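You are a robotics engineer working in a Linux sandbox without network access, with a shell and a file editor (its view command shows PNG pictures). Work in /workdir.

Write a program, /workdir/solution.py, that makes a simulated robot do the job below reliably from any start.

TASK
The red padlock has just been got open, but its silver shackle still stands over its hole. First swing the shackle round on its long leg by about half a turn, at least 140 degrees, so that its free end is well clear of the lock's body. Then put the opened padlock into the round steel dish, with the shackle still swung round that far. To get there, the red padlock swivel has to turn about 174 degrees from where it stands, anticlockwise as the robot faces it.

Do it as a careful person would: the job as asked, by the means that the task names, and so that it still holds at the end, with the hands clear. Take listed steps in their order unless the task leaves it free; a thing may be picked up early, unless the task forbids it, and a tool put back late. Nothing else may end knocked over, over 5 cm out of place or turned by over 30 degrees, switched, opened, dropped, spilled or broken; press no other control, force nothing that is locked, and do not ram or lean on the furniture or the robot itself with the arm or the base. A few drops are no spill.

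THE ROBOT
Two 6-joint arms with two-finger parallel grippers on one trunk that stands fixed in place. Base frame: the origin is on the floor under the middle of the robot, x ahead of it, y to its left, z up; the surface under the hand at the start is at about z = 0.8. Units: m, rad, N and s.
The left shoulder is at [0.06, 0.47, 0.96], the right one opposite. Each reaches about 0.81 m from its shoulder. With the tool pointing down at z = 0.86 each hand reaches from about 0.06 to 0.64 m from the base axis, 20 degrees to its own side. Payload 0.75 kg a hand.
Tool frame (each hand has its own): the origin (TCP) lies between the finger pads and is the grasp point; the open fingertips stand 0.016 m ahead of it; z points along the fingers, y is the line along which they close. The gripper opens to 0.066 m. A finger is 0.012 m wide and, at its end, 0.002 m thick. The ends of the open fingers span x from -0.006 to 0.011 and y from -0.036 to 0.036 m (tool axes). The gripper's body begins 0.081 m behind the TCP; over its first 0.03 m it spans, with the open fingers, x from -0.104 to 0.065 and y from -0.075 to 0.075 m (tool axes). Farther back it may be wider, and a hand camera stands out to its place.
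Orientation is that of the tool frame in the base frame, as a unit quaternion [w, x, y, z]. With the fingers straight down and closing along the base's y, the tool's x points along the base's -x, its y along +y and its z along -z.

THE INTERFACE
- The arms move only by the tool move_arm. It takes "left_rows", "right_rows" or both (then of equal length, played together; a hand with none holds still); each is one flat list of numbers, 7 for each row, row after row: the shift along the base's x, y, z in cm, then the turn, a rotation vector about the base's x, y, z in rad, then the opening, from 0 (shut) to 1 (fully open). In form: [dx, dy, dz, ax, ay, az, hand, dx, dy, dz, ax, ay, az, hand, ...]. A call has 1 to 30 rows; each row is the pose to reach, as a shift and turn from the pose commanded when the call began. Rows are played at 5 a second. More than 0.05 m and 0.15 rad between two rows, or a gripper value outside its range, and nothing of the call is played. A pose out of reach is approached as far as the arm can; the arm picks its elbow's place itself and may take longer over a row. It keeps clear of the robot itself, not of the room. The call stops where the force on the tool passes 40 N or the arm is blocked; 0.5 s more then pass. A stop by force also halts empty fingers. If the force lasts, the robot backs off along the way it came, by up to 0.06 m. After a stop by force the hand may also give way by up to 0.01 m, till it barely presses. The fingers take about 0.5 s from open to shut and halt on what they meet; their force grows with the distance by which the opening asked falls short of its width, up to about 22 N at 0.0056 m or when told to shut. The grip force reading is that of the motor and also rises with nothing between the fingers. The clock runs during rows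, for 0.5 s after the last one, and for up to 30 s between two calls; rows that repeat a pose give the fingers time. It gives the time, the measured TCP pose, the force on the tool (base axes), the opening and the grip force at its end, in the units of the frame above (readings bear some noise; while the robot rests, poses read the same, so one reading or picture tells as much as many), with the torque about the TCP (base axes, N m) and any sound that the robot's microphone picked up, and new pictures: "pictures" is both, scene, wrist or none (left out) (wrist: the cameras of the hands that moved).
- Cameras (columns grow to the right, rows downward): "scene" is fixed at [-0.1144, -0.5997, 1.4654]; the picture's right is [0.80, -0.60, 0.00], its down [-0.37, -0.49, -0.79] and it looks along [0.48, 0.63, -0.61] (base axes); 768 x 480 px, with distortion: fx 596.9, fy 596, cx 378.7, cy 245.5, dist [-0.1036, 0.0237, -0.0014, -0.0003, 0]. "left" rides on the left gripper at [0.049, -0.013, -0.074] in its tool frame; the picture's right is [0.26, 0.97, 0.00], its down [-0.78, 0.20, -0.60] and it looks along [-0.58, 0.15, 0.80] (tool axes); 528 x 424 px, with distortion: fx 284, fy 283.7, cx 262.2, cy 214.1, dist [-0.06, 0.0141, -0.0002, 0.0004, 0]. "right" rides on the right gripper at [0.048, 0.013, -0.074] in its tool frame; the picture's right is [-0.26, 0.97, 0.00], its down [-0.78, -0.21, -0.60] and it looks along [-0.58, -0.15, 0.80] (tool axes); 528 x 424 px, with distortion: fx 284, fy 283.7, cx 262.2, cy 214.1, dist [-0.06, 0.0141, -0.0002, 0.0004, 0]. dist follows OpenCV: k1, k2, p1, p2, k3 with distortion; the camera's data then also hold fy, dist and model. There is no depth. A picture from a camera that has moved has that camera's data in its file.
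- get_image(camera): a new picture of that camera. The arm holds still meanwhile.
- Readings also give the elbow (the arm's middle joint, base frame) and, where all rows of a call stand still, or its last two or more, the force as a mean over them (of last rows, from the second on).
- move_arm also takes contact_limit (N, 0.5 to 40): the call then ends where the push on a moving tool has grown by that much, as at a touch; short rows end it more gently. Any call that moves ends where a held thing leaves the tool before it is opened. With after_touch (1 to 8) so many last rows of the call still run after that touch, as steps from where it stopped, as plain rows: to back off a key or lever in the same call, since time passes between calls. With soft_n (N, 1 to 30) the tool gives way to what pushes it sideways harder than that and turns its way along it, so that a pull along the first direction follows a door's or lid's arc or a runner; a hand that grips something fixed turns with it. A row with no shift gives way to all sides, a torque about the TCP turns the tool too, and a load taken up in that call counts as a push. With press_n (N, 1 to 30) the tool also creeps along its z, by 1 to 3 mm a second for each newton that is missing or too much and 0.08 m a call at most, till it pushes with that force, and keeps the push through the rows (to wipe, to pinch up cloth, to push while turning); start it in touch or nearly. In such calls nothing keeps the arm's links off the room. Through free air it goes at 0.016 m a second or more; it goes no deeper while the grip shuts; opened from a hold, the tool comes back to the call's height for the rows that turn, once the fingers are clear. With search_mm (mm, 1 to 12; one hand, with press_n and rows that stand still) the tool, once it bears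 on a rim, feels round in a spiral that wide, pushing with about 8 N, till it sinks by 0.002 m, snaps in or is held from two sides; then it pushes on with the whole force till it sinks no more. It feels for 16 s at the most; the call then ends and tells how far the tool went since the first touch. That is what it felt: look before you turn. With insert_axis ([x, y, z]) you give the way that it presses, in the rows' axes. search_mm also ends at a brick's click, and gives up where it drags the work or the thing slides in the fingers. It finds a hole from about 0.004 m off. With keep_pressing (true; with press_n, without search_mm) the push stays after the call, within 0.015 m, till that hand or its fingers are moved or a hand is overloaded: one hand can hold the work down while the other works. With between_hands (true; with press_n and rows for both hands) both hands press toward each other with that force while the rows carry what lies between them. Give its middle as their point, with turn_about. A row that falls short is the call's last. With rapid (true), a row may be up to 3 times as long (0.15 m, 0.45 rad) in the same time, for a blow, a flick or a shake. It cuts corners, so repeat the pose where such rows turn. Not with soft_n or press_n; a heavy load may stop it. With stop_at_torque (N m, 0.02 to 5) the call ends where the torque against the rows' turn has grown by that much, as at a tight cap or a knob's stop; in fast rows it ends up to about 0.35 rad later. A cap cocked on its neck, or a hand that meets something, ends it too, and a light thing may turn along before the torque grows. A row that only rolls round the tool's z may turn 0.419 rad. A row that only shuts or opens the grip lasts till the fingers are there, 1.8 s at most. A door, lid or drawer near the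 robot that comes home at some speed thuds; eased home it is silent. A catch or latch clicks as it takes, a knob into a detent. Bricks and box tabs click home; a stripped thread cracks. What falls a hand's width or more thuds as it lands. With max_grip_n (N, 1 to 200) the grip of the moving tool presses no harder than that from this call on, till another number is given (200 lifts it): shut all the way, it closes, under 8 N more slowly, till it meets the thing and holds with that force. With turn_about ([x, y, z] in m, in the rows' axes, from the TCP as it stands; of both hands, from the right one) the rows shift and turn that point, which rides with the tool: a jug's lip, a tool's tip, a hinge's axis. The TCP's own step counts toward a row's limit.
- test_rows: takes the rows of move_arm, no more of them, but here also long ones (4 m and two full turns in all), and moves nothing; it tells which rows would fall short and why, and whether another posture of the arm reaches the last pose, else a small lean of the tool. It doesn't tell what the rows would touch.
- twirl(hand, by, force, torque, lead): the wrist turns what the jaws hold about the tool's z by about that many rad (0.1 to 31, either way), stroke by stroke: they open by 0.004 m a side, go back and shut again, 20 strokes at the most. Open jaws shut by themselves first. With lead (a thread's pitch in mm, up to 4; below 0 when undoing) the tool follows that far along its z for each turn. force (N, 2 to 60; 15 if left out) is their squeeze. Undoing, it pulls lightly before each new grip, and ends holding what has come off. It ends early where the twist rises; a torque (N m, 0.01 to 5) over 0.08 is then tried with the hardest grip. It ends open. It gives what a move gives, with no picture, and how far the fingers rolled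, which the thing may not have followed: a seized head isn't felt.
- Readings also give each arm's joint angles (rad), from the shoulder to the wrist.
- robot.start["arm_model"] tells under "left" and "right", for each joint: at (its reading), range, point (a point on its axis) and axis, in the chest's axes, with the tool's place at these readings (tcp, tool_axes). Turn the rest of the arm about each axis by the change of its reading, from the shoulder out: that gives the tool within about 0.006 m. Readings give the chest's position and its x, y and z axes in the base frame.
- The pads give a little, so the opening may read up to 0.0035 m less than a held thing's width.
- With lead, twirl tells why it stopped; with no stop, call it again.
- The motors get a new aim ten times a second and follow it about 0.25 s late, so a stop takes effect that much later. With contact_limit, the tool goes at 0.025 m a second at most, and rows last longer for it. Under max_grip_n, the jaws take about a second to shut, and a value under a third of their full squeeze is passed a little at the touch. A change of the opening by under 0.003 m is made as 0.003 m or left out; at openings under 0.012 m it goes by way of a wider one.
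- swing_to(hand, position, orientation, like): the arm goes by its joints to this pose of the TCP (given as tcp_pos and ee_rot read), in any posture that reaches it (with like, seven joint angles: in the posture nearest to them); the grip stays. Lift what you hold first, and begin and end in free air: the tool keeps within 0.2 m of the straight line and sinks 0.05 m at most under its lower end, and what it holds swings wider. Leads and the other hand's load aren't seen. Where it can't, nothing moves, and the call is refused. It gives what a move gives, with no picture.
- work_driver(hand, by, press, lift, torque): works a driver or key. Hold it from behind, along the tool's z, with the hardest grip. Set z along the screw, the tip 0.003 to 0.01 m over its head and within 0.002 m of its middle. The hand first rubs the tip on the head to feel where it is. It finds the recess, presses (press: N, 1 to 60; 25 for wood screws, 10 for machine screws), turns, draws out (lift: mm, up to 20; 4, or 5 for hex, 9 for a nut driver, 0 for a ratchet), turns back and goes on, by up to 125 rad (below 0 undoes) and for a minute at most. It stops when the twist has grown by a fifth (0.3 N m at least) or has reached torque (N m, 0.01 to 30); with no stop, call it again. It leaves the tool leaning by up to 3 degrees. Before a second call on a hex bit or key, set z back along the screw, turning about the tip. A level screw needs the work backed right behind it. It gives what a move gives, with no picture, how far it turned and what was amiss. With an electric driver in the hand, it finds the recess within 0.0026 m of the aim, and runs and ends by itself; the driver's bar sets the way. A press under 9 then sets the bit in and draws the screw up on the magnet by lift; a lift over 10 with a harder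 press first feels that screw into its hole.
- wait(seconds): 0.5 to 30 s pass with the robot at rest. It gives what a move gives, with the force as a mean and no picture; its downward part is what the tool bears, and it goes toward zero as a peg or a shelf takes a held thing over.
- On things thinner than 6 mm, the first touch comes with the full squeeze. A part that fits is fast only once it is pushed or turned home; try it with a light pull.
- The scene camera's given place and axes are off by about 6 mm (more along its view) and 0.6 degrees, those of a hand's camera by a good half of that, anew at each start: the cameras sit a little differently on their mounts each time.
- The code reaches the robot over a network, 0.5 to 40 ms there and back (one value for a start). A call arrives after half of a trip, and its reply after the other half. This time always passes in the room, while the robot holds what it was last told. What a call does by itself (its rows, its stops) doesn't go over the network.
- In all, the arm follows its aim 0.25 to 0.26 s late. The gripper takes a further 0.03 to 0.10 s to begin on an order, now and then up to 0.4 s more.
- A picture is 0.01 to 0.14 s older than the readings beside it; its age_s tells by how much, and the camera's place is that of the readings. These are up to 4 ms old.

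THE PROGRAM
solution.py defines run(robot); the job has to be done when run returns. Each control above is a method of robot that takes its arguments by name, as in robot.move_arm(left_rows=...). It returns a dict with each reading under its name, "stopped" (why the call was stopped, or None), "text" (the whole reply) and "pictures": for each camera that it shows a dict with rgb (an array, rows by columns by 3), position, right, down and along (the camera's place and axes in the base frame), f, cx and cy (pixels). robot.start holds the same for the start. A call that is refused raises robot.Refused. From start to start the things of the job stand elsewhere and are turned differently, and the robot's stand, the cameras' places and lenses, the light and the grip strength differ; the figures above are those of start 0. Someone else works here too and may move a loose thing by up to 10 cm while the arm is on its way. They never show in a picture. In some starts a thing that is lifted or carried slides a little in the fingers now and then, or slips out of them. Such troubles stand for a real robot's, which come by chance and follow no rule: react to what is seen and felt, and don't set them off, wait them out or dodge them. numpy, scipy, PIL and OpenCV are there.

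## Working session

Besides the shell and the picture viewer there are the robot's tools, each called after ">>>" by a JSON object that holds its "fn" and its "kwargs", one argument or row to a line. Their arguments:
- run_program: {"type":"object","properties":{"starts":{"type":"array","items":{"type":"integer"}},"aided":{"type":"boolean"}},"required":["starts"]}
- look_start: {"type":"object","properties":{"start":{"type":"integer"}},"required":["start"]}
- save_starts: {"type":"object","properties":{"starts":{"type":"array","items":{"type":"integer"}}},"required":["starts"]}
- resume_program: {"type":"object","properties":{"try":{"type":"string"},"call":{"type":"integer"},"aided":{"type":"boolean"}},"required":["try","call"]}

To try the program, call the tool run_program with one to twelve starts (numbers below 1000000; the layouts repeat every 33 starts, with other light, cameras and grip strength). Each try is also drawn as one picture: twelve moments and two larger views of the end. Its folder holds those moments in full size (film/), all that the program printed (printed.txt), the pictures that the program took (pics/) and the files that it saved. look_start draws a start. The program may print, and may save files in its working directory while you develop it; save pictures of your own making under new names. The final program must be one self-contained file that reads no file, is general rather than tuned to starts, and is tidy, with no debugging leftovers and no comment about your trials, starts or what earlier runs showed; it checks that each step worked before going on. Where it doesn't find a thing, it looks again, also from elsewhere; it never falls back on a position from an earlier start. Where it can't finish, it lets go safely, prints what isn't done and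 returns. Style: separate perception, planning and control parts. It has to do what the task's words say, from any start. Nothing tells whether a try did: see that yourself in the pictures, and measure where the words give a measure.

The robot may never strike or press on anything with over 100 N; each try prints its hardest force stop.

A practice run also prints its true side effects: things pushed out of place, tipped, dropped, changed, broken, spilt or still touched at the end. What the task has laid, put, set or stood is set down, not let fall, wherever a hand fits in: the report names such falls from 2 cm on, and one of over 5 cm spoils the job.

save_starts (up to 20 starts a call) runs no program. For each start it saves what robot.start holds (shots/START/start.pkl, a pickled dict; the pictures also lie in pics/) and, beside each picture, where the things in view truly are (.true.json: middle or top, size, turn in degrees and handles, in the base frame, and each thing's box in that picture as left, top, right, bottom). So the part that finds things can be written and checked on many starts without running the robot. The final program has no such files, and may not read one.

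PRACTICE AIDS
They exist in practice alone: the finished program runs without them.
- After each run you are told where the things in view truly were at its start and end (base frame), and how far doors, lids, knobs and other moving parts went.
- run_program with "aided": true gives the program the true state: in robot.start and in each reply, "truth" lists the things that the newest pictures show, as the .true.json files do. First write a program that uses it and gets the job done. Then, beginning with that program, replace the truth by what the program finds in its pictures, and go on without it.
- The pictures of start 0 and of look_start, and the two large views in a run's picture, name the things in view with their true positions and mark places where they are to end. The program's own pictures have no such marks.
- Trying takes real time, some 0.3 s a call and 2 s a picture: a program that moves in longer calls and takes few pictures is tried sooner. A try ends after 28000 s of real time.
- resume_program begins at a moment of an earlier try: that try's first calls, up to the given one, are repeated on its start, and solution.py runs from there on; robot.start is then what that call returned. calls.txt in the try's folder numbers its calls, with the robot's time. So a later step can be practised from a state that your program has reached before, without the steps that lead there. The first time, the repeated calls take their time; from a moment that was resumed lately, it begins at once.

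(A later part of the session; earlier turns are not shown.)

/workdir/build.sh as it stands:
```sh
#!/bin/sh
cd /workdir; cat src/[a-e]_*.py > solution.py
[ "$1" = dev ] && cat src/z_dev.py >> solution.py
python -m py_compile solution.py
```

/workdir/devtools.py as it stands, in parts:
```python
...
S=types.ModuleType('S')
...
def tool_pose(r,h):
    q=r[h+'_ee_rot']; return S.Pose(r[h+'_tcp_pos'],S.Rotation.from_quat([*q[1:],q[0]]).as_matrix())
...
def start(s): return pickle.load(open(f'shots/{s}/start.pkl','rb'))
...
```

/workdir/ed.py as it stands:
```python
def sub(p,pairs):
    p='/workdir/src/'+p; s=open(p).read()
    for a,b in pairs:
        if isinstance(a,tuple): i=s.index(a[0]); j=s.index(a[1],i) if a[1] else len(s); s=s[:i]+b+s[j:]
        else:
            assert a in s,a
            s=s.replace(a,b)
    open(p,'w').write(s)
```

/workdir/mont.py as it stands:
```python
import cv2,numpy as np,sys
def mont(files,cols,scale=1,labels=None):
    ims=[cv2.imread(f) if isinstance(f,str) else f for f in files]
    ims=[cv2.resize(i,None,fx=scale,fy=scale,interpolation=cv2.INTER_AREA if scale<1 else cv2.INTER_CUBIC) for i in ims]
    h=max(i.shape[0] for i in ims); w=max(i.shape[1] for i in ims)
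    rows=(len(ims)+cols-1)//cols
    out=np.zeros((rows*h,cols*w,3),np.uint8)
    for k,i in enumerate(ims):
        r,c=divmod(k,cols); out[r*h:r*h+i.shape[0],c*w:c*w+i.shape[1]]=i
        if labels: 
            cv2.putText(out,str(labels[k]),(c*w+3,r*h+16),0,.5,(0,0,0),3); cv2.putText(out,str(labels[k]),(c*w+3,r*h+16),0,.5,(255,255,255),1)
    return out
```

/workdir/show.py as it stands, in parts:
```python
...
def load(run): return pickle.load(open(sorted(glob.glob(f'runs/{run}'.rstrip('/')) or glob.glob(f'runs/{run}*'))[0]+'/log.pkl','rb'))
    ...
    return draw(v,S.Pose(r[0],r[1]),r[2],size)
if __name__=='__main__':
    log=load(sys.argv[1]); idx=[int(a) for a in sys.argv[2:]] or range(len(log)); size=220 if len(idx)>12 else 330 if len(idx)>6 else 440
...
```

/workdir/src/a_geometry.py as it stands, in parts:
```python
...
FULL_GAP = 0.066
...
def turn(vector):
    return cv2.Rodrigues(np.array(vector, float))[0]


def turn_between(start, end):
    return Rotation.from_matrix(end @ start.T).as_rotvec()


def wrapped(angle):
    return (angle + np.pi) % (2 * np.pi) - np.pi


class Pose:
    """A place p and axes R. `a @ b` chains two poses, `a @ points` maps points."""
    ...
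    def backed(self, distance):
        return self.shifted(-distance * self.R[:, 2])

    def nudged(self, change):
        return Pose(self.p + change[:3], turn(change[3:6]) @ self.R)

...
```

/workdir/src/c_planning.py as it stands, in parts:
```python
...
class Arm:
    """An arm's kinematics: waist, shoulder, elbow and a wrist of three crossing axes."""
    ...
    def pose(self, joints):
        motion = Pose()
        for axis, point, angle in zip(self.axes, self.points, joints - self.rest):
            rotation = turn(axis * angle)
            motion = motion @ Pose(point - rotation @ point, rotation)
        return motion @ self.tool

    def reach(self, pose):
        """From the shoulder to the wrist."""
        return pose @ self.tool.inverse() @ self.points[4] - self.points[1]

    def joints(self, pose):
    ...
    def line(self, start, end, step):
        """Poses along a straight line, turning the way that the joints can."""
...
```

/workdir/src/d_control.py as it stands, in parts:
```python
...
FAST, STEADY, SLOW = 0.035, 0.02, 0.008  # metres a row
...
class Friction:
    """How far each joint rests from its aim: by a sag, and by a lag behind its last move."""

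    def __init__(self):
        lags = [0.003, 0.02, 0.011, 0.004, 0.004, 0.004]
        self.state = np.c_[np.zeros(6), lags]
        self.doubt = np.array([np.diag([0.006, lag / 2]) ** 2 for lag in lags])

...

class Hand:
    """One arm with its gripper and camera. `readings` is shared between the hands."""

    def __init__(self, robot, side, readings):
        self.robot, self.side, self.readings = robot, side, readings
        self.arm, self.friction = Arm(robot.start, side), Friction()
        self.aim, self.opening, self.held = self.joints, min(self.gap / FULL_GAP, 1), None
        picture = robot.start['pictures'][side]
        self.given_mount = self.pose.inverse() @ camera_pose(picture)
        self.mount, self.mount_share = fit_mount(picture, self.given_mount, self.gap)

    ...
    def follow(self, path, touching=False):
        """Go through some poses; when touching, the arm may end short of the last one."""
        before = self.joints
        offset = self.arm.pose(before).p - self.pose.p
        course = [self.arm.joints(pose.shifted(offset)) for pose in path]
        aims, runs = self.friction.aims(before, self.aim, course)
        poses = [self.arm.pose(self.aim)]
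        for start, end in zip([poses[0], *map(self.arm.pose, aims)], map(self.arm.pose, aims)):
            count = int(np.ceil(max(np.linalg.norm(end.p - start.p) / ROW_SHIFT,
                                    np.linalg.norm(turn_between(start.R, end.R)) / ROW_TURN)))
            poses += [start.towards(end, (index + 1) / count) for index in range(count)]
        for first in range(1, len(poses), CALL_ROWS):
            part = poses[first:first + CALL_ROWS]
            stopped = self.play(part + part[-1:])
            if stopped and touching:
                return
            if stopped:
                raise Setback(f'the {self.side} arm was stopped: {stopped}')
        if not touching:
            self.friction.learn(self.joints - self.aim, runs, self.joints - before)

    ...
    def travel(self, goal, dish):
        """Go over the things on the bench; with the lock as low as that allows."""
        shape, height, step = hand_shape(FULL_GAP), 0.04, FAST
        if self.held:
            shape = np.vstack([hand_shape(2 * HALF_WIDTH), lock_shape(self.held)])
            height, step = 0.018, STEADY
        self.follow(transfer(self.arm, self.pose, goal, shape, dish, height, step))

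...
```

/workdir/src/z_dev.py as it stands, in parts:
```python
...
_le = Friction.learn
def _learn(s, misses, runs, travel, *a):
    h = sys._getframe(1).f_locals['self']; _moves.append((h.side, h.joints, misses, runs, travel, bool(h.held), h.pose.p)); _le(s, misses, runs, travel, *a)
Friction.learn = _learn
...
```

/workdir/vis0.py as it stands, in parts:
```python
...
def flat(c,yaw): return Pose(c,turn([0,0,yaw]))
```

```bash
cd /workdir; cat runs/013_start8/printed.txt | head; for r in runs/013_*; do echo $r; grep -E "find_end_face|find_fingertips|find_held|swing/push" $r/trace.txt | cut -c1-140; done
```

```text
Done: the opened padlock lies in the dish.
runs/013_start11
   [11] find_held_lock: p[ 3.8 -0.1 10.9] x[ 0.8   0.01 -0.6 ] z[-0.6  -0.01 -0.8 ] phi -3 b 0.39 w 0.76 (0.3s)
   [17] find_held_lock: p[ 3.1 -0.2 10.6] x[ 0.96 -0.01 -0.28] z[-0.28  0.01 -0.96] phi -2 b 0.73 w 0.96 (0.4s)
   [18] find_held_lock: p[ 3.2 -0.1 10.3] x[ 0.96 -0.01 -0.29] z[-0.29  0.01 -0.96] phi -3 b 0.69 w 0.96 (0.4s)
   [19] find_end_face: p[378.8   2.  855.3] x[-0.    0.77  0.63] z[-0.   -0.63  0.77] (0.2s)
   [20] find_end_face: p[378.8   2.  855.3] x[-0.    0.77  0.63] z[-0.   -0.63  0.77] (0.2s)
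   [21] find_fingertips [-3.8 -1.5  1.1]
76 swing/push left n9 p[371.  47. 877.] err[ 2.3  2.7 -2.7][-0.1  0.   0.6] F[10. -5. -8.] gap 0.0 
79 swing/push left n9 p[369.  34. 894.] err[ 0.9 -0.   0.7][-0.  -0.3 -0.2] F[-3.  3. -9.] gap 0.0 
81 swing/push left n9 p[378.  23. 905.] err[-2.5 -2.2  1.2][-0.6 -0.  -0.1] F[-13.  11.   1.] gap 0.0 
83 swing/push left n8 p[396.  25. 904.] err[ 0.4  0.4 -1. ][-0.  0.  0.] F[-13.  10.   1.] gap 0.0 
86 swing/push left n8 p[409.  29. 900.] err[-0.1 -1.4  2. ][-0.3 -0.1 -0.4] F[-15.  10.   4.] gap 0.0 
88 swing/push left n7 p[408.  65. 934.] err[ 3.1 -2.   0.5][-0.3  0.2  0.2] F[ 14. -11.  -4.] gap 0.0 
   [22] find_held_lock: p[ 3.2 -0.1 10.3] x[ 0.96 -0.01 -0.28] z[-0.28  0.02 -0.96] phi 172 b 0.71 w 0.77 (0.4s)
   [24] find_held_lock: p[ 3.1 -0.1 10.3] x[ 0.96 -0.   -0.28] z[-0.28  0.01 -0.96] phi 176 b 0.51 w 0.78 (0.4s)
runs/013_start13
   [7] find_held_lock: p[ 3.   0.3 10.8] x[ 0.96 -0.   -0.29] z[-0.29 -0.   -0.96] phi -9 b 0.61 w 0.98 (0.4s)
   [8] find_held_lock: p[ 3.3  0.3 10.3] x[ 0.95 -0.01 -0.3 ] z[-0.3  -0.01 -0.95] phi -13 b 0.76 w 0.98 (0.4s)
   [9] find_end_face: p[430.4   9.5 864.3] x[ 0.   -0.78  0.63] z[-0.    0.63  0.78] (0.2s)
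   [10] find_end_face: p[426.4   8.8 863.5] x[ 0.   -0.78  0.63] z[-0.    0.63  0.78] (0.2s)
   [11] find_fingertips [-13.4  -4.8   3.5]
44 swing/push right n9 p[440. -43. 892.] err[0.5 0.8 0.2][ 0.4 -0.   0.1] F[-14.  -9.   2.] gap 0.0 
47 swing/push right n9 p[439. -29. 905.] err[-1.1  2.8 -0.4][ 0.2  0.3 -0.1] F[ 2.  0. -9.] gap 0.0 
49 swing/push right n9 p[428. -24. 916.] err[-0.9 -0.3  0.2][0.2 0.2 0.1] F[16. 10. -5.] gap 0.0 
52 swing/push right n8 p[413. -23. 918.] err[-0.   0.2  1. ][ 0.4 -0.2  0.2] F[16. 11. -5.] gap 0.0 
54 swing/push right n8 p[399. -29. 911.] err[-0.3 -0.5  1.2][-0.1 -0.2  0. ] F[14. 11. -4.] gap 0.0 
56 swing/push right n7 p[404. -65. 947.] err[0.4 0.3 1.2][ 0.1 -0.4  0.1] F[13. 11. -5.] gap 0.0 
   [12] find_held_lock: p[ 3.4  0.2 10.3] x[ 0.95 -0.   -0.3 ] z[-0.3  -0.01 -0.95] phi 171 b 0.77 w 0.98 (0.4s)
   [19] find_held_lock: p[ 5.4 -0.3 10.2] x[ 0.96  0.   -0.28] z[-0.28  0.02 -0.96] phi 163 b 0.53 w 0.56 (0.4s)
   [21] find_held_lock: p[ 5.8 -0.2  9.7] x[ 0.96 -0.   -0.28] z[-0.28  0.02 -0.96] phi 171 b 0.73 w 0.24 (0.4s)
runs/013_start15
   [7] find_held_lock: p[ 4.9  0.4 10.4] x[ 0.97 -0.   -0.25] z[-0.25 -0.01 -0.97] phi -7 b 0.71 w 0.97 (0.3s)
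   [8] find_held_lock: p[ 5.2  0.3 10. ] x[ 0.97 -0.01 -0.26] z[-0.26 -0.01 -0.97] phi -10 b 0.74 w 0.96 (0.4s)
   [9] find_end_face: p[371.1   1.6 852.3] x[ 0.   -0.78  0.63] z[-0.    0.63  0.78] (0.2s)
   [10] find_end_face: p[369.1   2.2 853.1] x[ 0.   -0.78  0.63] z[-0.    0.63  0.78] (0.2s)
   [11] find_fingertips [-3.9 -0.6  1. ]
41 swing/push right n9 p[380. -41. 878.] err[ 1.7 -0.  -0.1][ 0.2  0.4 -0.1] F[-14. -10.   3.] gap 0.0 
44 swing/push right n9 p[378. -29. 890.] err[-0.7  0.6 -1.3][0.1 0.  0. ] F[-0. -1. -9.] gap 0.0 
46 swing/push right n9 p[367. -22. 901.] err[ 0.7 -0.9 -0.4][ 0.2 -0.2  0.1] F[14. 12. -6.] gap 0.0 
48 swing/push right n8 p[352. -20. 903.] err[1.2 0.7 0.6][ 0.2 -0.1  0.2] F[14. 11. -6.] gap 0.0 
51 swing/push right n8 p[338. -27. 897.] err[-0.3 -0.3  1.9][ 0.1 -0.3  0.2] F[12. 11. -6.] gap 0.0 
53 swing/push right n7 p[342. -64. 930.] err[ 0.3 -0.4 -1.2][-0.1  0.1  0. ] F[ 9. 10. -6.] gap 0.0 
   [12] find_held_lock: p[ 5.2  0.2 10.1] x[ 0.97 -0.01 -0.25] z[-0.25 -0.01 -0.97] phi 178 b 0.76 w 0.91 (0.4s)
   [20] find_held_lock: p[ 2.  -0.2 11. ] x[ 0.97 -0.   -0.24] z[-0.24 -0.01 -0.97] phi 167 b 0.66 w 0.58 (0.4s)
   [22] find_held_lock: p[ 2.2 -0.2 10.6] x[ 0.97  0.   -0.25] z[-0.25 -0.01 -0.97] phi 175 b 0.74 w 0.49 (0.5s)
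runs/013_start16
   [7] find_held_lock: p[ 3.7 -0.3 10.1] x[ 0.96  0.01 -0.26] z[-0.26  0.   -0.96] phi -0 b 0.64 w 0.97 (0.4s)
   [8] find_held_lock: p[ 3.9 -0.2  9.7] x[ 0.96  0.01 -0.27] z[-0.27  0.01 -0.96] phi -2 b 0.71 w 0.97 (0.3s)
   [9] find_end_face: p[423.6 -50.6 858.3] x[-0.01  0.77  0.64] z[ 0.   -0.64  0.77] (0.2s)
   [10] find_end_face: p[422.6 -50.7 858.3] x[-0.01  0.77  0.64] z[ 0.   -0.64  0.77] (0.2s)
   [11] find_fingertips [-1.9 -0.3  0.5]
46 swing/push left n9 p[416.  -8. 883.] err[2.1 1.7 0.2][-0.2  0.1  0.2] F[ 1.  2. -8.] gap 0.0 
48 swing/push left n9 p[411. -23. 897.] err[-2.  -1.4  0.8][-0.3 -0.1 -0.3] F[-10.   9.   4.] gap 0.0 
51 swing/push left n9 p[425. -30. 906.] err[-0.5 -0.7  0.1][-0.1  0.3 -0.2] F[-16.  12.   2.] gap 0.0 
53 swing/push left n8 p[442. -30. 906.] err[ 1.3 -0.  -1. ][-0.4 -0.2  0.1] F[-14.  11.   0.] gap 0.0 
56 swing/push left n8 p[454. -26. 903.] err[ 0.7 -1.5  3.2][-0.5 -0.3 -0.1] F[-12.   9.   2.] gap 0.0 
58 swing/push left n7 p[450.  12. 936.] err[ 1.  -0.7  0.1][ 0.1 -0.1  0. ] F[ 16. -15.  -5.] gap 0.0 
   [12] find_held_lock: p[ 3.9 -0.2  9.8] x[ 0.97  0.01 -0.26] z[-0.26  0.01 -0.97] phi 171 b 0.71 w 0.79 (0.4s)
   [14] find_held_lock: p[ 3.9 -0.2 10.1] x[ 0.96  0.01 -0.26] z[-0.26  0.01 -0.96] phi 172 b 0.63 w 0.57 (0.4s)
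runs/013_start17
   [7] find_held_lock: p[ 1.8  0.4 11.3] x[ 0.96 -0.01 -0.27] z[-0.27 -0.   -0.96] phi -8 b 0.74 w 0.95 (0.4s)
   [8] find_held_lock: p[ 2.   0.3 11.1] x[ 0.96 -0.01 -0.27] z[-0.27 -0.   -0.96] phi -9 b 0.79 w 0.95 (0.3s)
   [9] find_end_face: p[411.3  91.2 851.9] x[-0.01 -0.78  0.63] z[0.01 0.63 0.78] (0.2s)
   [10] find_end_face: p[410.3  91.2 851.9] x[-0.01 -0.78  0.63] z[0.01 0.63 0.78] (0.2s)
   [11] find_fingertips [ 4.7 -1.5 -1.6]
40 swing/push right n9 p[419.  58. 873.] err[-0.8  1.   0. ][-0.   0.1  0.4] F[-17. -15.   2.] gap 0.0 
42 swing/push right n9 p[422.  66. 888.] err[ 1.7 -1.4  0.4][-0.2  0.1 -0.4] F[-14. -17.   2.] gap 0.0 
45 swing/push right n9 p[409.  75. 892.] err[ 0.3 -1.  -4.7][-0.3  0.3  0.1] F[16. 15. -5.] gap 0.0 
47 swing/push right n8 p[392.  78. 898.] err[-0.5  0.8 -0. ][-0.1 -0.4  0. ] F[17. 18. -5.] gap 0.0 
50 swing/push right n8 p[380.  71. 892.] err[ 0.4 -0.6  1. ][-0.  -0.   0.2] F[16. 16. -6.] gap 0.0 
52 swing/push right n7 p[384.  35. 928.] err[0.6 0.5 1.1][0.1 0.2 0.3] F[13. 16. -4.] gap 0.0 
   [12] find_held_lock: p[ 2.1  0.3 11. ] x[ 0.96 -0.01 -0.27] z[-0.27 -0.   -0.96] phi 173 b 0.79 w 0.96 (0.4s)
   [19] find_held_lock: p[ 4.8 -0.4 10.4] x[ 0.96 -0.   -0.28] z[-0.28  0.01 -0.96] phi 165 b 0.76 w 0.66 (0.4s)
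   [21] find_held_lock: p[ 5.  -0.4 10.1] x[ 0.96  0.   -0.29] z[-0.29  0.01 -0.96] phi 173 b 0.74 w 0.49 (0.5s)
runs/013_start8
   [7] find_held_lock: p[ 2.9  0.4 11. ] x[ 0.96 -0.01 -0.27] z[-0.27 -0.01 -0.96] phi -11 b 0.67 w 0.97 (0.3s)
   [8] find_held_lock: p[ 3.   0.5 10.9] x[ 0.96 -0.01 -0.27] z[-0.27 -0.01 -0.96] phi -13 b 0.77 w 0.97 (0.4s)
   [9] find_end_face: p[363.2  -3.6 848.5] x[ 0.   -0.79  0.62] z[0.   0.62 0.79] (0.2s)
   [10] find_end_face: p[361.2  -3.6 848.5] x[ 0.   -0.79  0.62] z[0.   0.62 0.79] (0.2s)
   [11] find_fingertips [ 0.9 -6.2 -0.3]
40 swing/push right n9 p[375. -42. 868.] err[-0.6  0.6 -1.5][-0.  -0.3  0.1] F[-10.  -8.   3.] gap 0.0 
42 swing/push right n9 p[378. -31. 883.] err[ 1.1  1.2 -1. ][-0.   0.5  0.2] F[ 1.  0. -9.] gap 0.0 
45 swing/push right n9 p[366. -22. 897.] err[0.9 1.3 2.5][ 0.3 -0.6 -0.2] F[13.  8. -5.] gap 0.0 
47 swing/push right n8 p[349. -23. 898.] err[ 0.4 -0.3  1.8][0.4 0.2 0. ] F[12. 10. -5.] gap 0.0 
49 swing/push right n8 p[336. -28. 889.] err[-0.4  0.3  0.8][ 0.2 -0.3  0.1] F[12. 10. -6.] gap 0.0 
52 swing/push right n7 p[341. -65. 926.] err[0.9 1.  2.2][ 0.3 -0.1  0.1] F[ 9. 11. -6.] gap 0.0 
   [12] find_held_lock: p[ 3.1  0.5 10.9] x[ 0.96 -0.01 -0.26] z[-0.27 -0.01 -0.96] phi 163 b 0.79 w 0.98 (0.4s)
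   [19] find_held_lock: p[ 2.4 -0.2 10.5] x[ 0.97 -0.   -0.25] z[-0.25  0.   -0.97] phi 166 b 0.71 w 0.86 (0.4s)
   [21] find_held_lock: p[ 2.6 -0.2 10.1] x[ 0.97 -0.   -0.24] z[-0.24 -0.01 -0.97] phi 166 b 0.64 w 0.65 (0.4s)
```

```bash
cd /workdir; cat > t15.py <<'EOF'
from devtools import *
import sys, matplotlib; matplotlib.use('Agg'); import matplotlib.pyplot as plt
st=start(0); arms={s:S.Arm(st,s) for s in S.SIDES}
def levers(arm,q):
    m=S.Pose(); ax=[];pt=[]
    for a,p,d in zip(arm.axes,arm.points,q-arm.rest):
        ax.append(m.R@a); pt.append(m@p); R=S.turn(a*d); m=m@S.Pose(p-R@p,R)
    c=(m@arm.tool).backed(.12).p
    return np.array([np.cross(c-p,[0,0,-1])@a for a,p in zip(ax,pt)]), np.hypot(*(c-pt[1])[:2])
fig,A=plt.subplots(2,3,figsize=(15,9))
for k,run in enumerate(sorted(glob.glob('runs/01[3-9]_*/moves.pkl'))):
    for side,q,miss,runs,trav,held,p in pickle.load(open(run,'rb')):
        L,h=levers(arms[side],q)
        for j in range(6):
            if abs(runs[j])>.03: A.flat[j].plot(L[j] if j else h,miss[j]*1000,'^' if runs[j]>0 else 'v',color=f'C{k}',mfc='none' if side=='left' else f'C{k}',ms=5)
plt.tight_layout(); plt.savefig('v/a.png',dpi=85)
EOF
python t15.py
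```

```text
Traceback (most recent call last):
  File "/workdir/t15.py", line 2, in <module>
    import sys, matplotlib; matplotlib.use('Agg'); import matplotlib.pyplot as plt
    ^^^^^^^^^^^^^^^^^^^^^^
ModuleNotFoundError: No module named 'matplotlib'
```

```bash
cd /workdir; cat > t15.py <<'EOF'
from devtools import *
import sys
st=start(0); arms={s:S.Arm(st,s) for s in S.SIDES}
def levers(arm,q):
    m=S.Pose(); ax=[];pt=[]
    for a,p,d in zip(arm.axes,arm.points,q-arm.rest):
        ax.append(m.R@a); pt.append(m@p); R=S.turn(a*d); m=m@S.Pose(p-R@p,R)
    c=(m@arm.tool).backed(.12).p
    return np.array([np.cross(c-p,[0,0,-1])@a for a,p in zip(ax,pt)]), np.hypot(*(c-pt[1])[:2])
if __name__=='__main__':
  im=np.full((900,1320,3),255,np.uint8); cols=[(255,0,0),(0,160,0),(0,0,255),(200,0,200),(0,160,200),(0,0,0),(120,120,120)]
  D=[[] for _ in range(6)]
  for k,run in enumerate(sorted(glob.glob('runs/01[3-9]_*/moves.pkl'))):
    for side,q,miss,runs,trav,held,p in pickle.load(open(run,'rb')):
        L,h=levers(arms[side],q)
        for j in range(6):
            if abs(runs[j])>.02: D[j].append((L[j] if j else h,miss[j]*1000,np.sign(runs[j]),k,side=='left',held))
  for j in range(6):
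    d=np.array(D[j]); lo,hi=d[:,0].min(),d[:,0].max(); R=np.abs(d[:,1]).max(); x0,y0=440*(j%3),450*(j//3)
    cv2.line(im,(x0,y0+225),(x0+430,y0+225),(200,200,200)); cv2.putText(im,f'j{j} x {lo:.2f}..{hi:.2f} y +-{R:.0f}',(x0+5,y0+15),0,.5,(0,0,0))
    for l,m,s,k,left,held in d: cv2.drawMarker(im,(int(x0+10+410*(l-lo)/(hi-lo+1e-6)),int(y0+225-200*m/R)),cols[int(k)%7],(cv2.MARKER_CROSS if left else cv2.MARKER_SQUARE) if s>0 else (cv2.MARKER_TILTED_CROSS if left else cv2.MARKER_DIAMOND),7)
    X=np.c_[np.ones(len(d)),d[:,0]-d[:,0].mean()]; X=np.c_[X,-X*d[:,2:3]]; c=np.linalg.lstsq(X,d[:,1],rcond=None)[0]; print(j,'mean lever',d[:,0].mean().round(3),'bias,slope,width,slope',c.round(1),'rms',(d[:,1]-X@c).std().round(1))
  cv2.imwrite('v/a.png',im)
EOF
python t15.py
```

```text
0 mean lever 0.451 bias,slope,width,slope [-2.8  9.8  2.2 12.5] rms 6.7
1 mean lever 0.465 bias,slope,width,slope [  9.5 -10.7  19.7  83.1] rms 8.5
2 mean lever 0.288 bias,slope,width,slope [  7.8 355.9  10.2 161.8] rms 18.2
3 mean lever -0.008 bias,slope,width,slope [ -5.3 139.9   4.3 -65. ] rms 14.3
4 mean lever 0.001 bias,slope,width,slope [    9.5 -1211.2     5.1   277.6] rms 17.1
5 mean lever -0.0 bias,slope,width,slope [    5.5 68381.1     1.2 27854.9] rms 13.6
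```

View /workdir/v/a.png

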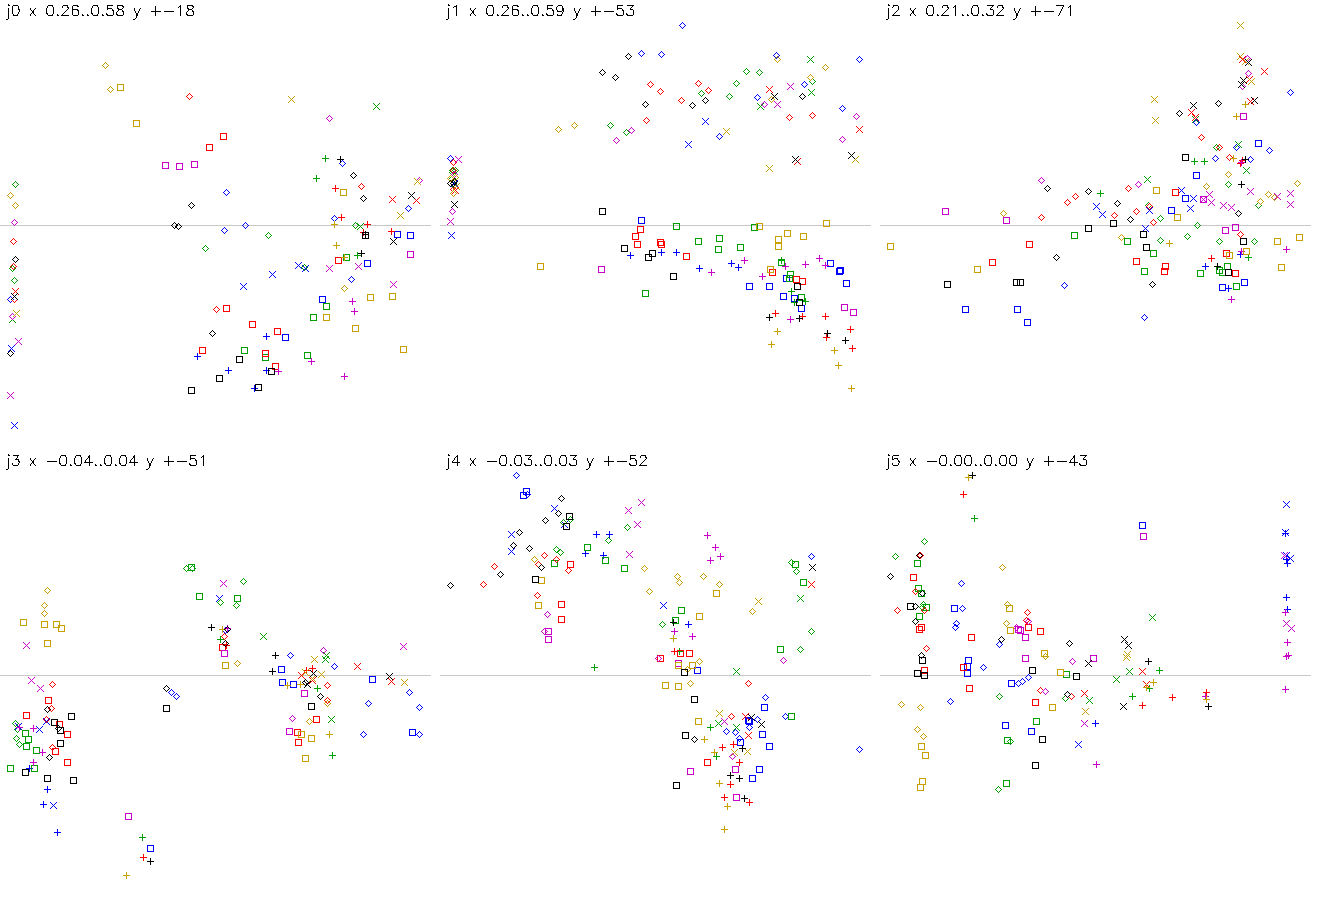

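```bash
cd /workdir; cat > t16.py <<'EOF'
from t15 import *
rows=[];keys={}
def col(k): return keys.setdefault(k,len(keys))
for run in sorted(glob.glob('runs/01[3-9]_*/moves.pkl')):
    s=int(run.split('start')[1].split('/')[0]); st=start(s%33); 
    for side,q,miss,runs,trav,held,p in pickle.load(open(run,'rb')):
        arm=S.Arm(st,side); L,h=levers(arm,q); P=arm.pose(q-miss)
        Ji=np.array([(S.wrapped(arm.joints(P.nudged(d))-arm.joints(P)))/1e-5 for d in 1e-5*np.eye(6)]).T
        for j in range(6):
            if abs(runs[j])>.02:
                sg=np.sign(runs[j]); r={col((s,side,'o',i)):Ji[j,i] for i in range(6)}
                r[col(('b',j))]=1; r[col(('w',j))]=-sg; r[col((s,side,'w',j))]=-sg
                if j in(1,2): 
                    l=L[j]-(.45,.28)[j-1]; r[col(('bl',j))]=l; r[col(('wl',j))]=-sg*l; r[col(('held',j))]=held
                if j==0: r[col(('wl',j))]=-sg*(h-.45)
                rows.append((r,miss[j],j))
A=np.zeros((len(rows),len(keys)))
for i,(r,_,_) in enumerate(rows):
    for k,v in r.items(): A[i,k]=v
y=np.array([r[1] for r in rows]); J=np.array([r[2] for r in rows])
pri=np.array([(.003 if k[2]=='w' else .01) if len(k)==4 else .1 for k in keys])
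c=np.linalg.solve(A.T@A/.002**2+np.diag(pri**-2),A.T@y/.002**2)
print('rms',[(1000*(y-A@c)[J==j].std()).round(1) for j in range(6)])
print({k:round(1000*c[v],1) for k,v in sorted(keys.items(),key=str) if len(k)==2})
for s in sorted({k[:2] for k in keys if len(k)==4}): print(s,np.round([1000*c[keys[(*s,'o',i)]] for i in range(6)],1),np.round([1000*c[keys[(*s,'w',i)]] for i in range(6)],1))
EOF
python t16.py
```

```text
rms [np.float64(4.5), np.float64(5.3), np.float64(6.2), np.float64(10.1), np.float64(10.5), np.float64(9.8)]
{('b', 0): np.float64(5.7), ('b', 1): np.float64(21.7), ('b', 2): np.float64(5.3), ('b', 3): np.float64(3.2), ('b', 4): np.float64(3.9), ('b', 5): np.float64(20.9), ('bl', 1): np.float64(56.3), ('bl', 2): np.float64(179.5), ('held', 1): np.float64(6.3), ('held', 2): np.float64(-5.6), ('w', 0): np.float64(2.5), ('w', 1): np.float64(17.9), ('w', 2): np.float64(7.3), ('w', 3): np.float64(5.2), ('w', 4): np.float64(5.3), ('w', 5): np.float64(1.2), ('wl', 0): np.float64(10.5), ('wl', 1): np.float64(54.8), ('wl', 2): np.float64(14.3)}
(8, 'left') [  1.4   1.5  12.8  -9.2 -21.7 -16.9] [-2.8 -1.5  6.3  2.1  5.8 -3.2]
(8, 'right') [ 3.8 -4.1  5.6  6.9 -8.6 13.3] [ 2.8  1.8 -2.  -3.7  0.8  1.9]
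(11, 'left') [  1.3   4.    7.9  -3.3  -7.6 -22.8] [ 0.1 -3.  -1.1 -0.9 -2.6  0.7]
(11, 'right') [  6.8  -3.5   8.5   3.2 -17.3  15.3] [ 0.   2.  -0.5 -1.5 -2.2  0.2]
(13, 'left') [  2.4   1.9   8.1  -3.1 -17.1 -18.8] [-1.5  0.6 -1.9  4.2 -2.6 -2.2]
(13, 'right') [ 0.6 -1.   7.6  7.4 -2.2 22.8] [ 1.2  0.2 -2.7 -3.1 -2.3 -0.9]
(15, 'left') [  1.9   2.6   9.9  -3.1 -18.1 -20.4] [-2.1 -0.3  4.3  2.4  5.1 -1.8]
(15, 'right') [  3.   -1.4   6.2   6.8 -13.9  15.9] [ 0.5  0.3  1.1 -2.6 -1.8  0.5]
(16, 'left') [  1.5   3.3   8.7  -6.   -8.4 -23.4] [-0.5  0.1 -0.7  0.2 -0.2  2. ]
(16, 'right') [  0.8  -4.1   4.9  -3.9 -12.9  12.5] [-0.7 -0.8 -4.4  0.6 -2.3  0.5]
(17, 'left') [  1.9   4.   10.6  -5.  -17.  -16.8] [ 1.4  0.7  1.4  3.6  3.5 -1.4]
(17, 'right') [  1.7   1.2   7.6  14.1 -19.2  19.4] [ 1.6 -0.   0.3 -1.5 -1.1  3.6]
```

```bash
cd /workdir; sed -i 's/arm.joints(P.nudged(d))/arm.joints(P.nudged(np.r_[d[:3],P.R@d[3:]]))/' t16.py; cat >> t16.py <<'EOF'
E=[]
for run in sorted(glob.glob('runs/01[3-9]_*/moves.pkl')):
    s=int(run.split('start')[1].split('/')[0]); st=start(s%33); 
    e=np.array([S.Arm(st,side).pose(q).p-p for side,q,miss,runs,trav,held,p in pickle.load(open(run,'rb'))]); print(s,(e.mean(0)*1000).round(1),(e.std(0)*1000).round(1), [(S.turn_between(S.Arm(st,h).pose(np.array(st[h+'_joint angles'])[S.Arm(st,h).used]).R,tool_pose(st,h).R)*1000).round(1) for h in S.SIDES], st['left_tcp_pos'],st['left_ee_rot'])
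EOF
python t16.py
```

```text
rms [np.float64(2.2), np.float64(2.8), np.float64(4.4), np.float64(3.8), np.float64(4.0), np.float64(4.5)]
{('b', 0): np.float64(-0.2), ('b', 1): np.float64(18.9), ('b', 2): np.float64(8.6), ('b', 3): np.float64(0.2), ('b', 4): np.float64(1.6), ('b', 5): np.float64(-0.4), ('bl', 1): np.float64(64.6), ('bl', 2): np.float64(5.3), ('held', 1): np.float64(5.0), ('held', 2): np.float64(-1.6), ('w', 0): np.float64(2.5), ('w', 1): np.float64(19.2), ('w', 2): np.float64(7.4), ('w', 3): np.float64(3.0), ('w', 4): np.float64(3.6), ('w', 5): np.float64(3.3), ('wl', 0): np.float64(3.2), ('wl', 1): np.float64(27.3), ('wl', 2): np.float64(7.7)}
(8, 'left') [  0.1  -0.1  10.5  20.5 -14.6  -2.1] [-0.1 -0.8  2.4 -0.9  2.4  1.3]
(8, 'right') [  0.7  -1.    5.5 -14.7 -11.    0.2] [ 0.8  0.6 -1.3 -1.1 -1.   0.6]
(11, 'left') [-0.6  1.2  8.5 19.2 -8.2 -0.2] [ 0.6 -3.1 -0.2  0.3 -1.  -1. ]
(11, 'right') [  1.9  -0.1   7.  -13.5 -15.3   1.5] [-0.8  1.2 -0.  -1.3 -1.2  0.6]
(13, 'left') [  0.8  -0.3   7.7  17.4 -12.7  -1.8] [-1.3  0.2 -1.9  0.9 -0.1  0.1]
(13, 'right') [ -0.3   1.    8.1 -15.9  -8.1  -0.6] [ 1.4  0.1 -1.2 -1.  -0.5 -1.9]
(15, 'left') [  0.   -0.1   8.6  18.3 -13.3   2.3] [-0.8  1.2  0.8 -0.3  1.3  0.3]
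(15, 'right') [  0.8   0.5   6.4 -13.6 -12.2   0.3] [-0.3 -0.4  1.8 -1.8 -1.6 -1.8]
(16, 'left') [-1.1  1.4  8.7 18.7 -7.6  2.2] [ 0.1  1.   0.9  2.4  0.5 -0.2]
(16, 'right') [ -1.1  -0.3   4.8 -13.4  -9.1   2.1] [ 0.6 -1.  -1.9  1.5 -1.9  0.1]
(17, 'left') [  0.3   0.4  11.2  21.8 -15.5  -0.1] [ 0.2  1.9 -0.7  2.   2.5  1.2]
(17, 'right') [ -0.1   1.1   6.3 -10.2 -15.8  -2.5] [-0.4 -0.7  1.3 -0.7  0.6  0.7]
11 [ 0.2 -0.3 -0. ] [0.3 0.3 0.4] [array([-1.2,  0.5,  0.9]), array([ 0. , -1.5,  1.2])] [0.2805, 0.0748, 1.0966] [-0.003, 0.0, 1.0, 0.007]
13 [-0.  -0.1 -0.2] [0.3 0.3 0.3] [array([ 1.1,  0.8, -0.5]), array([ 1.7, -1. ,  0.6])] [0.3285, 0.1316, 1.0277] [-0.004, 0.001, 1.0, 0.004]
15 [ 0.   0.  -0.2] [0.3 0.3 0.3] [array([ 0.3,  0.2, -1.6]), array([-2. ,  1. ,  0.2])] [0.3423, 0.0905, 1.0268] [-0.004, 0.002, 1.0, 0.006]
16 [0.  0.1 0.1] [0.3 0.2 0.3] [array([-0.7, -0. ,  1.2]), array([-1.5,  1.3, -1.2])] [0.2876, 0.0379, 1.0747] [-0.003, 0.0, 1.0, 0.006]
17 [-0.1 -0.1  0.1] [0.3 0.3 0.4] [array([ 0.3, -1.6,  1.5]), array([ 0.8, -1.2,  0.9])] [0.3489, 0.0629, 1.0267] [-0.003, 0.001, 1.0, 0.006]
8 [ 0.1 -0.1  0.1] [0.3 0.2 0.3] [array([-1. , -0.9, -0.6]), array([-0.8,  0.8, -0.1])] [0.3468, 0.0722, 1.0262] [-0.005, 0.001, 1.0, 0.006]
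```

```bash
cd /workdir; cat >> t16.py <<'EOF'
for s,side in sorted({k[:2] for k in keys if len(k)==4}):
    st=start(s%33); arm=S.Arm(st,side); q=np.array(st[side+'_joint angles'])[arm.used]; P=arm.pose(q); d=np.array([c[keys[(s,side,'o',i)]] for i in range(6)])
    print(s,side,(1000*(q-arm.joints(P.nudged(np.r_[d[:3],P.R@d[3:]])))).round(1),levers(arm,q)[0][1].round(3),np.hypot(*arm.reach(P)[:2]).round(3))
EOF
python t16.py | tail -12
```

```text
8 left [ 0.2 17.   7.1 -0.2  1.  -2. ] 0.492 0.494
8 right [ 3.4 12.8  1.3 -0.9  4.2  3.2] 0.403 0.404
11 left [ 1.1 14.6  6.7 -2.2 -0.5  0.3] 0.454 0.456
11 right [ 3.4 10.6  9.1 -0.2  0.8  1.8] 0.405 0.406
13 left [ 1.4 13.2  6.7 -0.9  1.5 -0.5] 0.433 0.434
13 right [-1.3  6.2 18.3 -0.9 -6.7 -0.9] 0.428 0.428
15 left [ 0.1 16.   3.4 -0.4  3.3  2.4] 0.474 0.476
15 right [ 1.4 10.2  7.5 -2.2  0.5  1.2] 0.41 0.411
16 left [ 0.2 18.4 -1.1 -2.1  2.8  1.7] 0.49 0.491
16 right [-0.7  9.3  5.6 -2.   1.2 -3.5] 0.348 0.349
17 left [ 1.  19.1  5.5 -0.   2.1  0.9] 0.501 0.502
17 right [-1.2 12.6  4.  -2.6  2.   1.5] 0.412 0.413
```

```bash
cd /workdir; python - <<'EOF'
from ed import sub
sub('d_control.py',[(("    def __init__(self):\n        lags","class Hand:"),'''    def __init__(self, arm):
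        sags, lags = [0, 0.017, 0.008, 0, 0, 0], [0.003, 0.02, 0.008, 0.004, 0.004, 0.004]
        self.arm, self.state = arm, np.c_[sags, lags]
        self.doubt = np.array([np.diag([0.004, lag / 3]) ** 2 for lag in lags])

    def slack(self, joints):
        """Each joint's sag and lag; the shoulder's grow as the arm reaches out."""
        reach = np.hypot(*self.arm.reach(self.arm.pose(joints))[:2])
        return self.state + (reach - 0.45) * np.outer([0, 1, 0, 0, 0, 0], [0.065, 0.027])

    def resting_aim(self, joints):
        return joints - self.slack(joints)[:, 0]

    def aims(self, joints, aim, course):
        """Aims that take the joints along a course, and how far each last runs one way."""
        aims, run = [], np.zeros(6)
        for goal in course:
            change, (sag, lag) = goal - joints, self.slack(goal).T
            moves, way = np.abs(change) > 0.0015, np.sign(change)
            run = np.where(moves, np.where(way == np.sign(run), run, 0) + change, run)
            aim = np.where(moves, goal - sag + way * lag, aim)
            joints = np.where(moves, goal, joints)
            aims.append(aim)
        return aims, run

    def learn(self, joints, aim, runs, travel):
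        """A Kalman step for each joint that came to rest at one end of its slack."""
        size = np.linalg.norm(travel)
        self.doubt += np.diag(np.hypot([0.0005, 0.0003], [0.006 * size, 0.003 * size]) ** 2)
        for state, doubt, (sag, lag), miss, run, moved in zip(
                self.state, self.doubt, self.slack(joints), joints - aim, runs, travel):
            if abs(run) > 0.02 or moved * np.sign(run) > 0.0015:
                weights = np.array([1, -np.sign(run)])
            elif abs(miss - sag) > lag:
                weights = np.array([1, np.sign(miss - sag)])
            else:
                continue
            gain = doubt @ weights / (weights @ doubt @ weights + 0.0012 ** 2)
            state += gain * (miss - weights @ [sag, lag])
            state[1] = np.clip(state[1], 0.001, 0.04)
            doubt -= np.outer(gain, weights @ doubt)


'''),
("""        self.arm, self.friction = Arm(robot.start, side), Friction()
        self.aim, self.opening, self.held = self.joints, min(self.gap / FULL_GAP, 1), None
""","""        self.arm = Arm(robot.start, side)
        self.friction = Friction(self.arm)
        self.aim = self.friction.resting_aim(self.joints)
        self.opening, self.held = min(self.gap / FULL_GAP, 1), None
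"""),
("self.friction.learn(self.joints - self.aim, runs, self.joints - before)","self.friction.learn(self.joints, self.aim, runs, self.joints - before)"),
("height, step = 0.018, STEADY","height, step = 0.02, STEADY")])
s=open('src/z_dev.py').read()
s=s.replace("def _learn(s, misses, runs, travel, *a):","def _learn(s, joints, aim, runs, travel):\n    misses = joints - aim").replace("_le(s, misses, runs, travel, *a)","_le(s, joints, aim, runs, travel)")
open('src/z_dev.py','w').write(s)
EOF
grep -n -A3 "slipped" runs/011_start12/trace.txt runs/012_start2/trace.txt | grep -E "let_go" | cut -c1-170; grep -n "stopped in row" runs/011_start12/trace.txt | cut -c100-500; ./build.sh dev
```

```text
runs/011_start12/trace.txt-24-24 let_go left n10 p[473. 101. 941.] err[ 4.6 -4.1 10.1][-0.2 -0.5  0.3] F[ 3. -2. -6.] gap 0.0 
runs/011_start12/trace.txt-46-45 let_go left n10 p[420. 126. 947.] err[ 2.1 -0.7  4.5][-0.3 -0.4  0.2] F[ -3.   1. -10.] gap 0.0 
runs/011_start12/trace.txt-129-169 let_go left n10 p[339. -40. 926.] err[-2.6 -3.2  1.3][-2.9 -1.3  0.6] F[-1.  2. -9.] gap 0.0 
runs/012_start2/trace.txt-68-86 let_go left n10 p[437.  70. 918.] err[ 4.3 -0.8  5.7][ 0.5 -1.3  0.4] F[ 11. -12.  -3.] gap 0.0 
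runs/012_start2/trace.txt-88-103 let_go left n10 p[426.  70. 905.] err[-2.8  0.1 -5. ][0.4 0.3 0.1] F[ 12. -12.  -3.] gap 0.0 
 gap 0.0 stopped in row 4 (left hand): the held thing left the tool; the commanded pose is now the measured one
p 0.0 stopped in row 16 (left hand): the held thing left the tool; the commanded pose is now the measured one
18.  -1.] gap 0.0 stopped in row 4 (left hand): the held thing left the tool; the commanded pose is now the measured one
```

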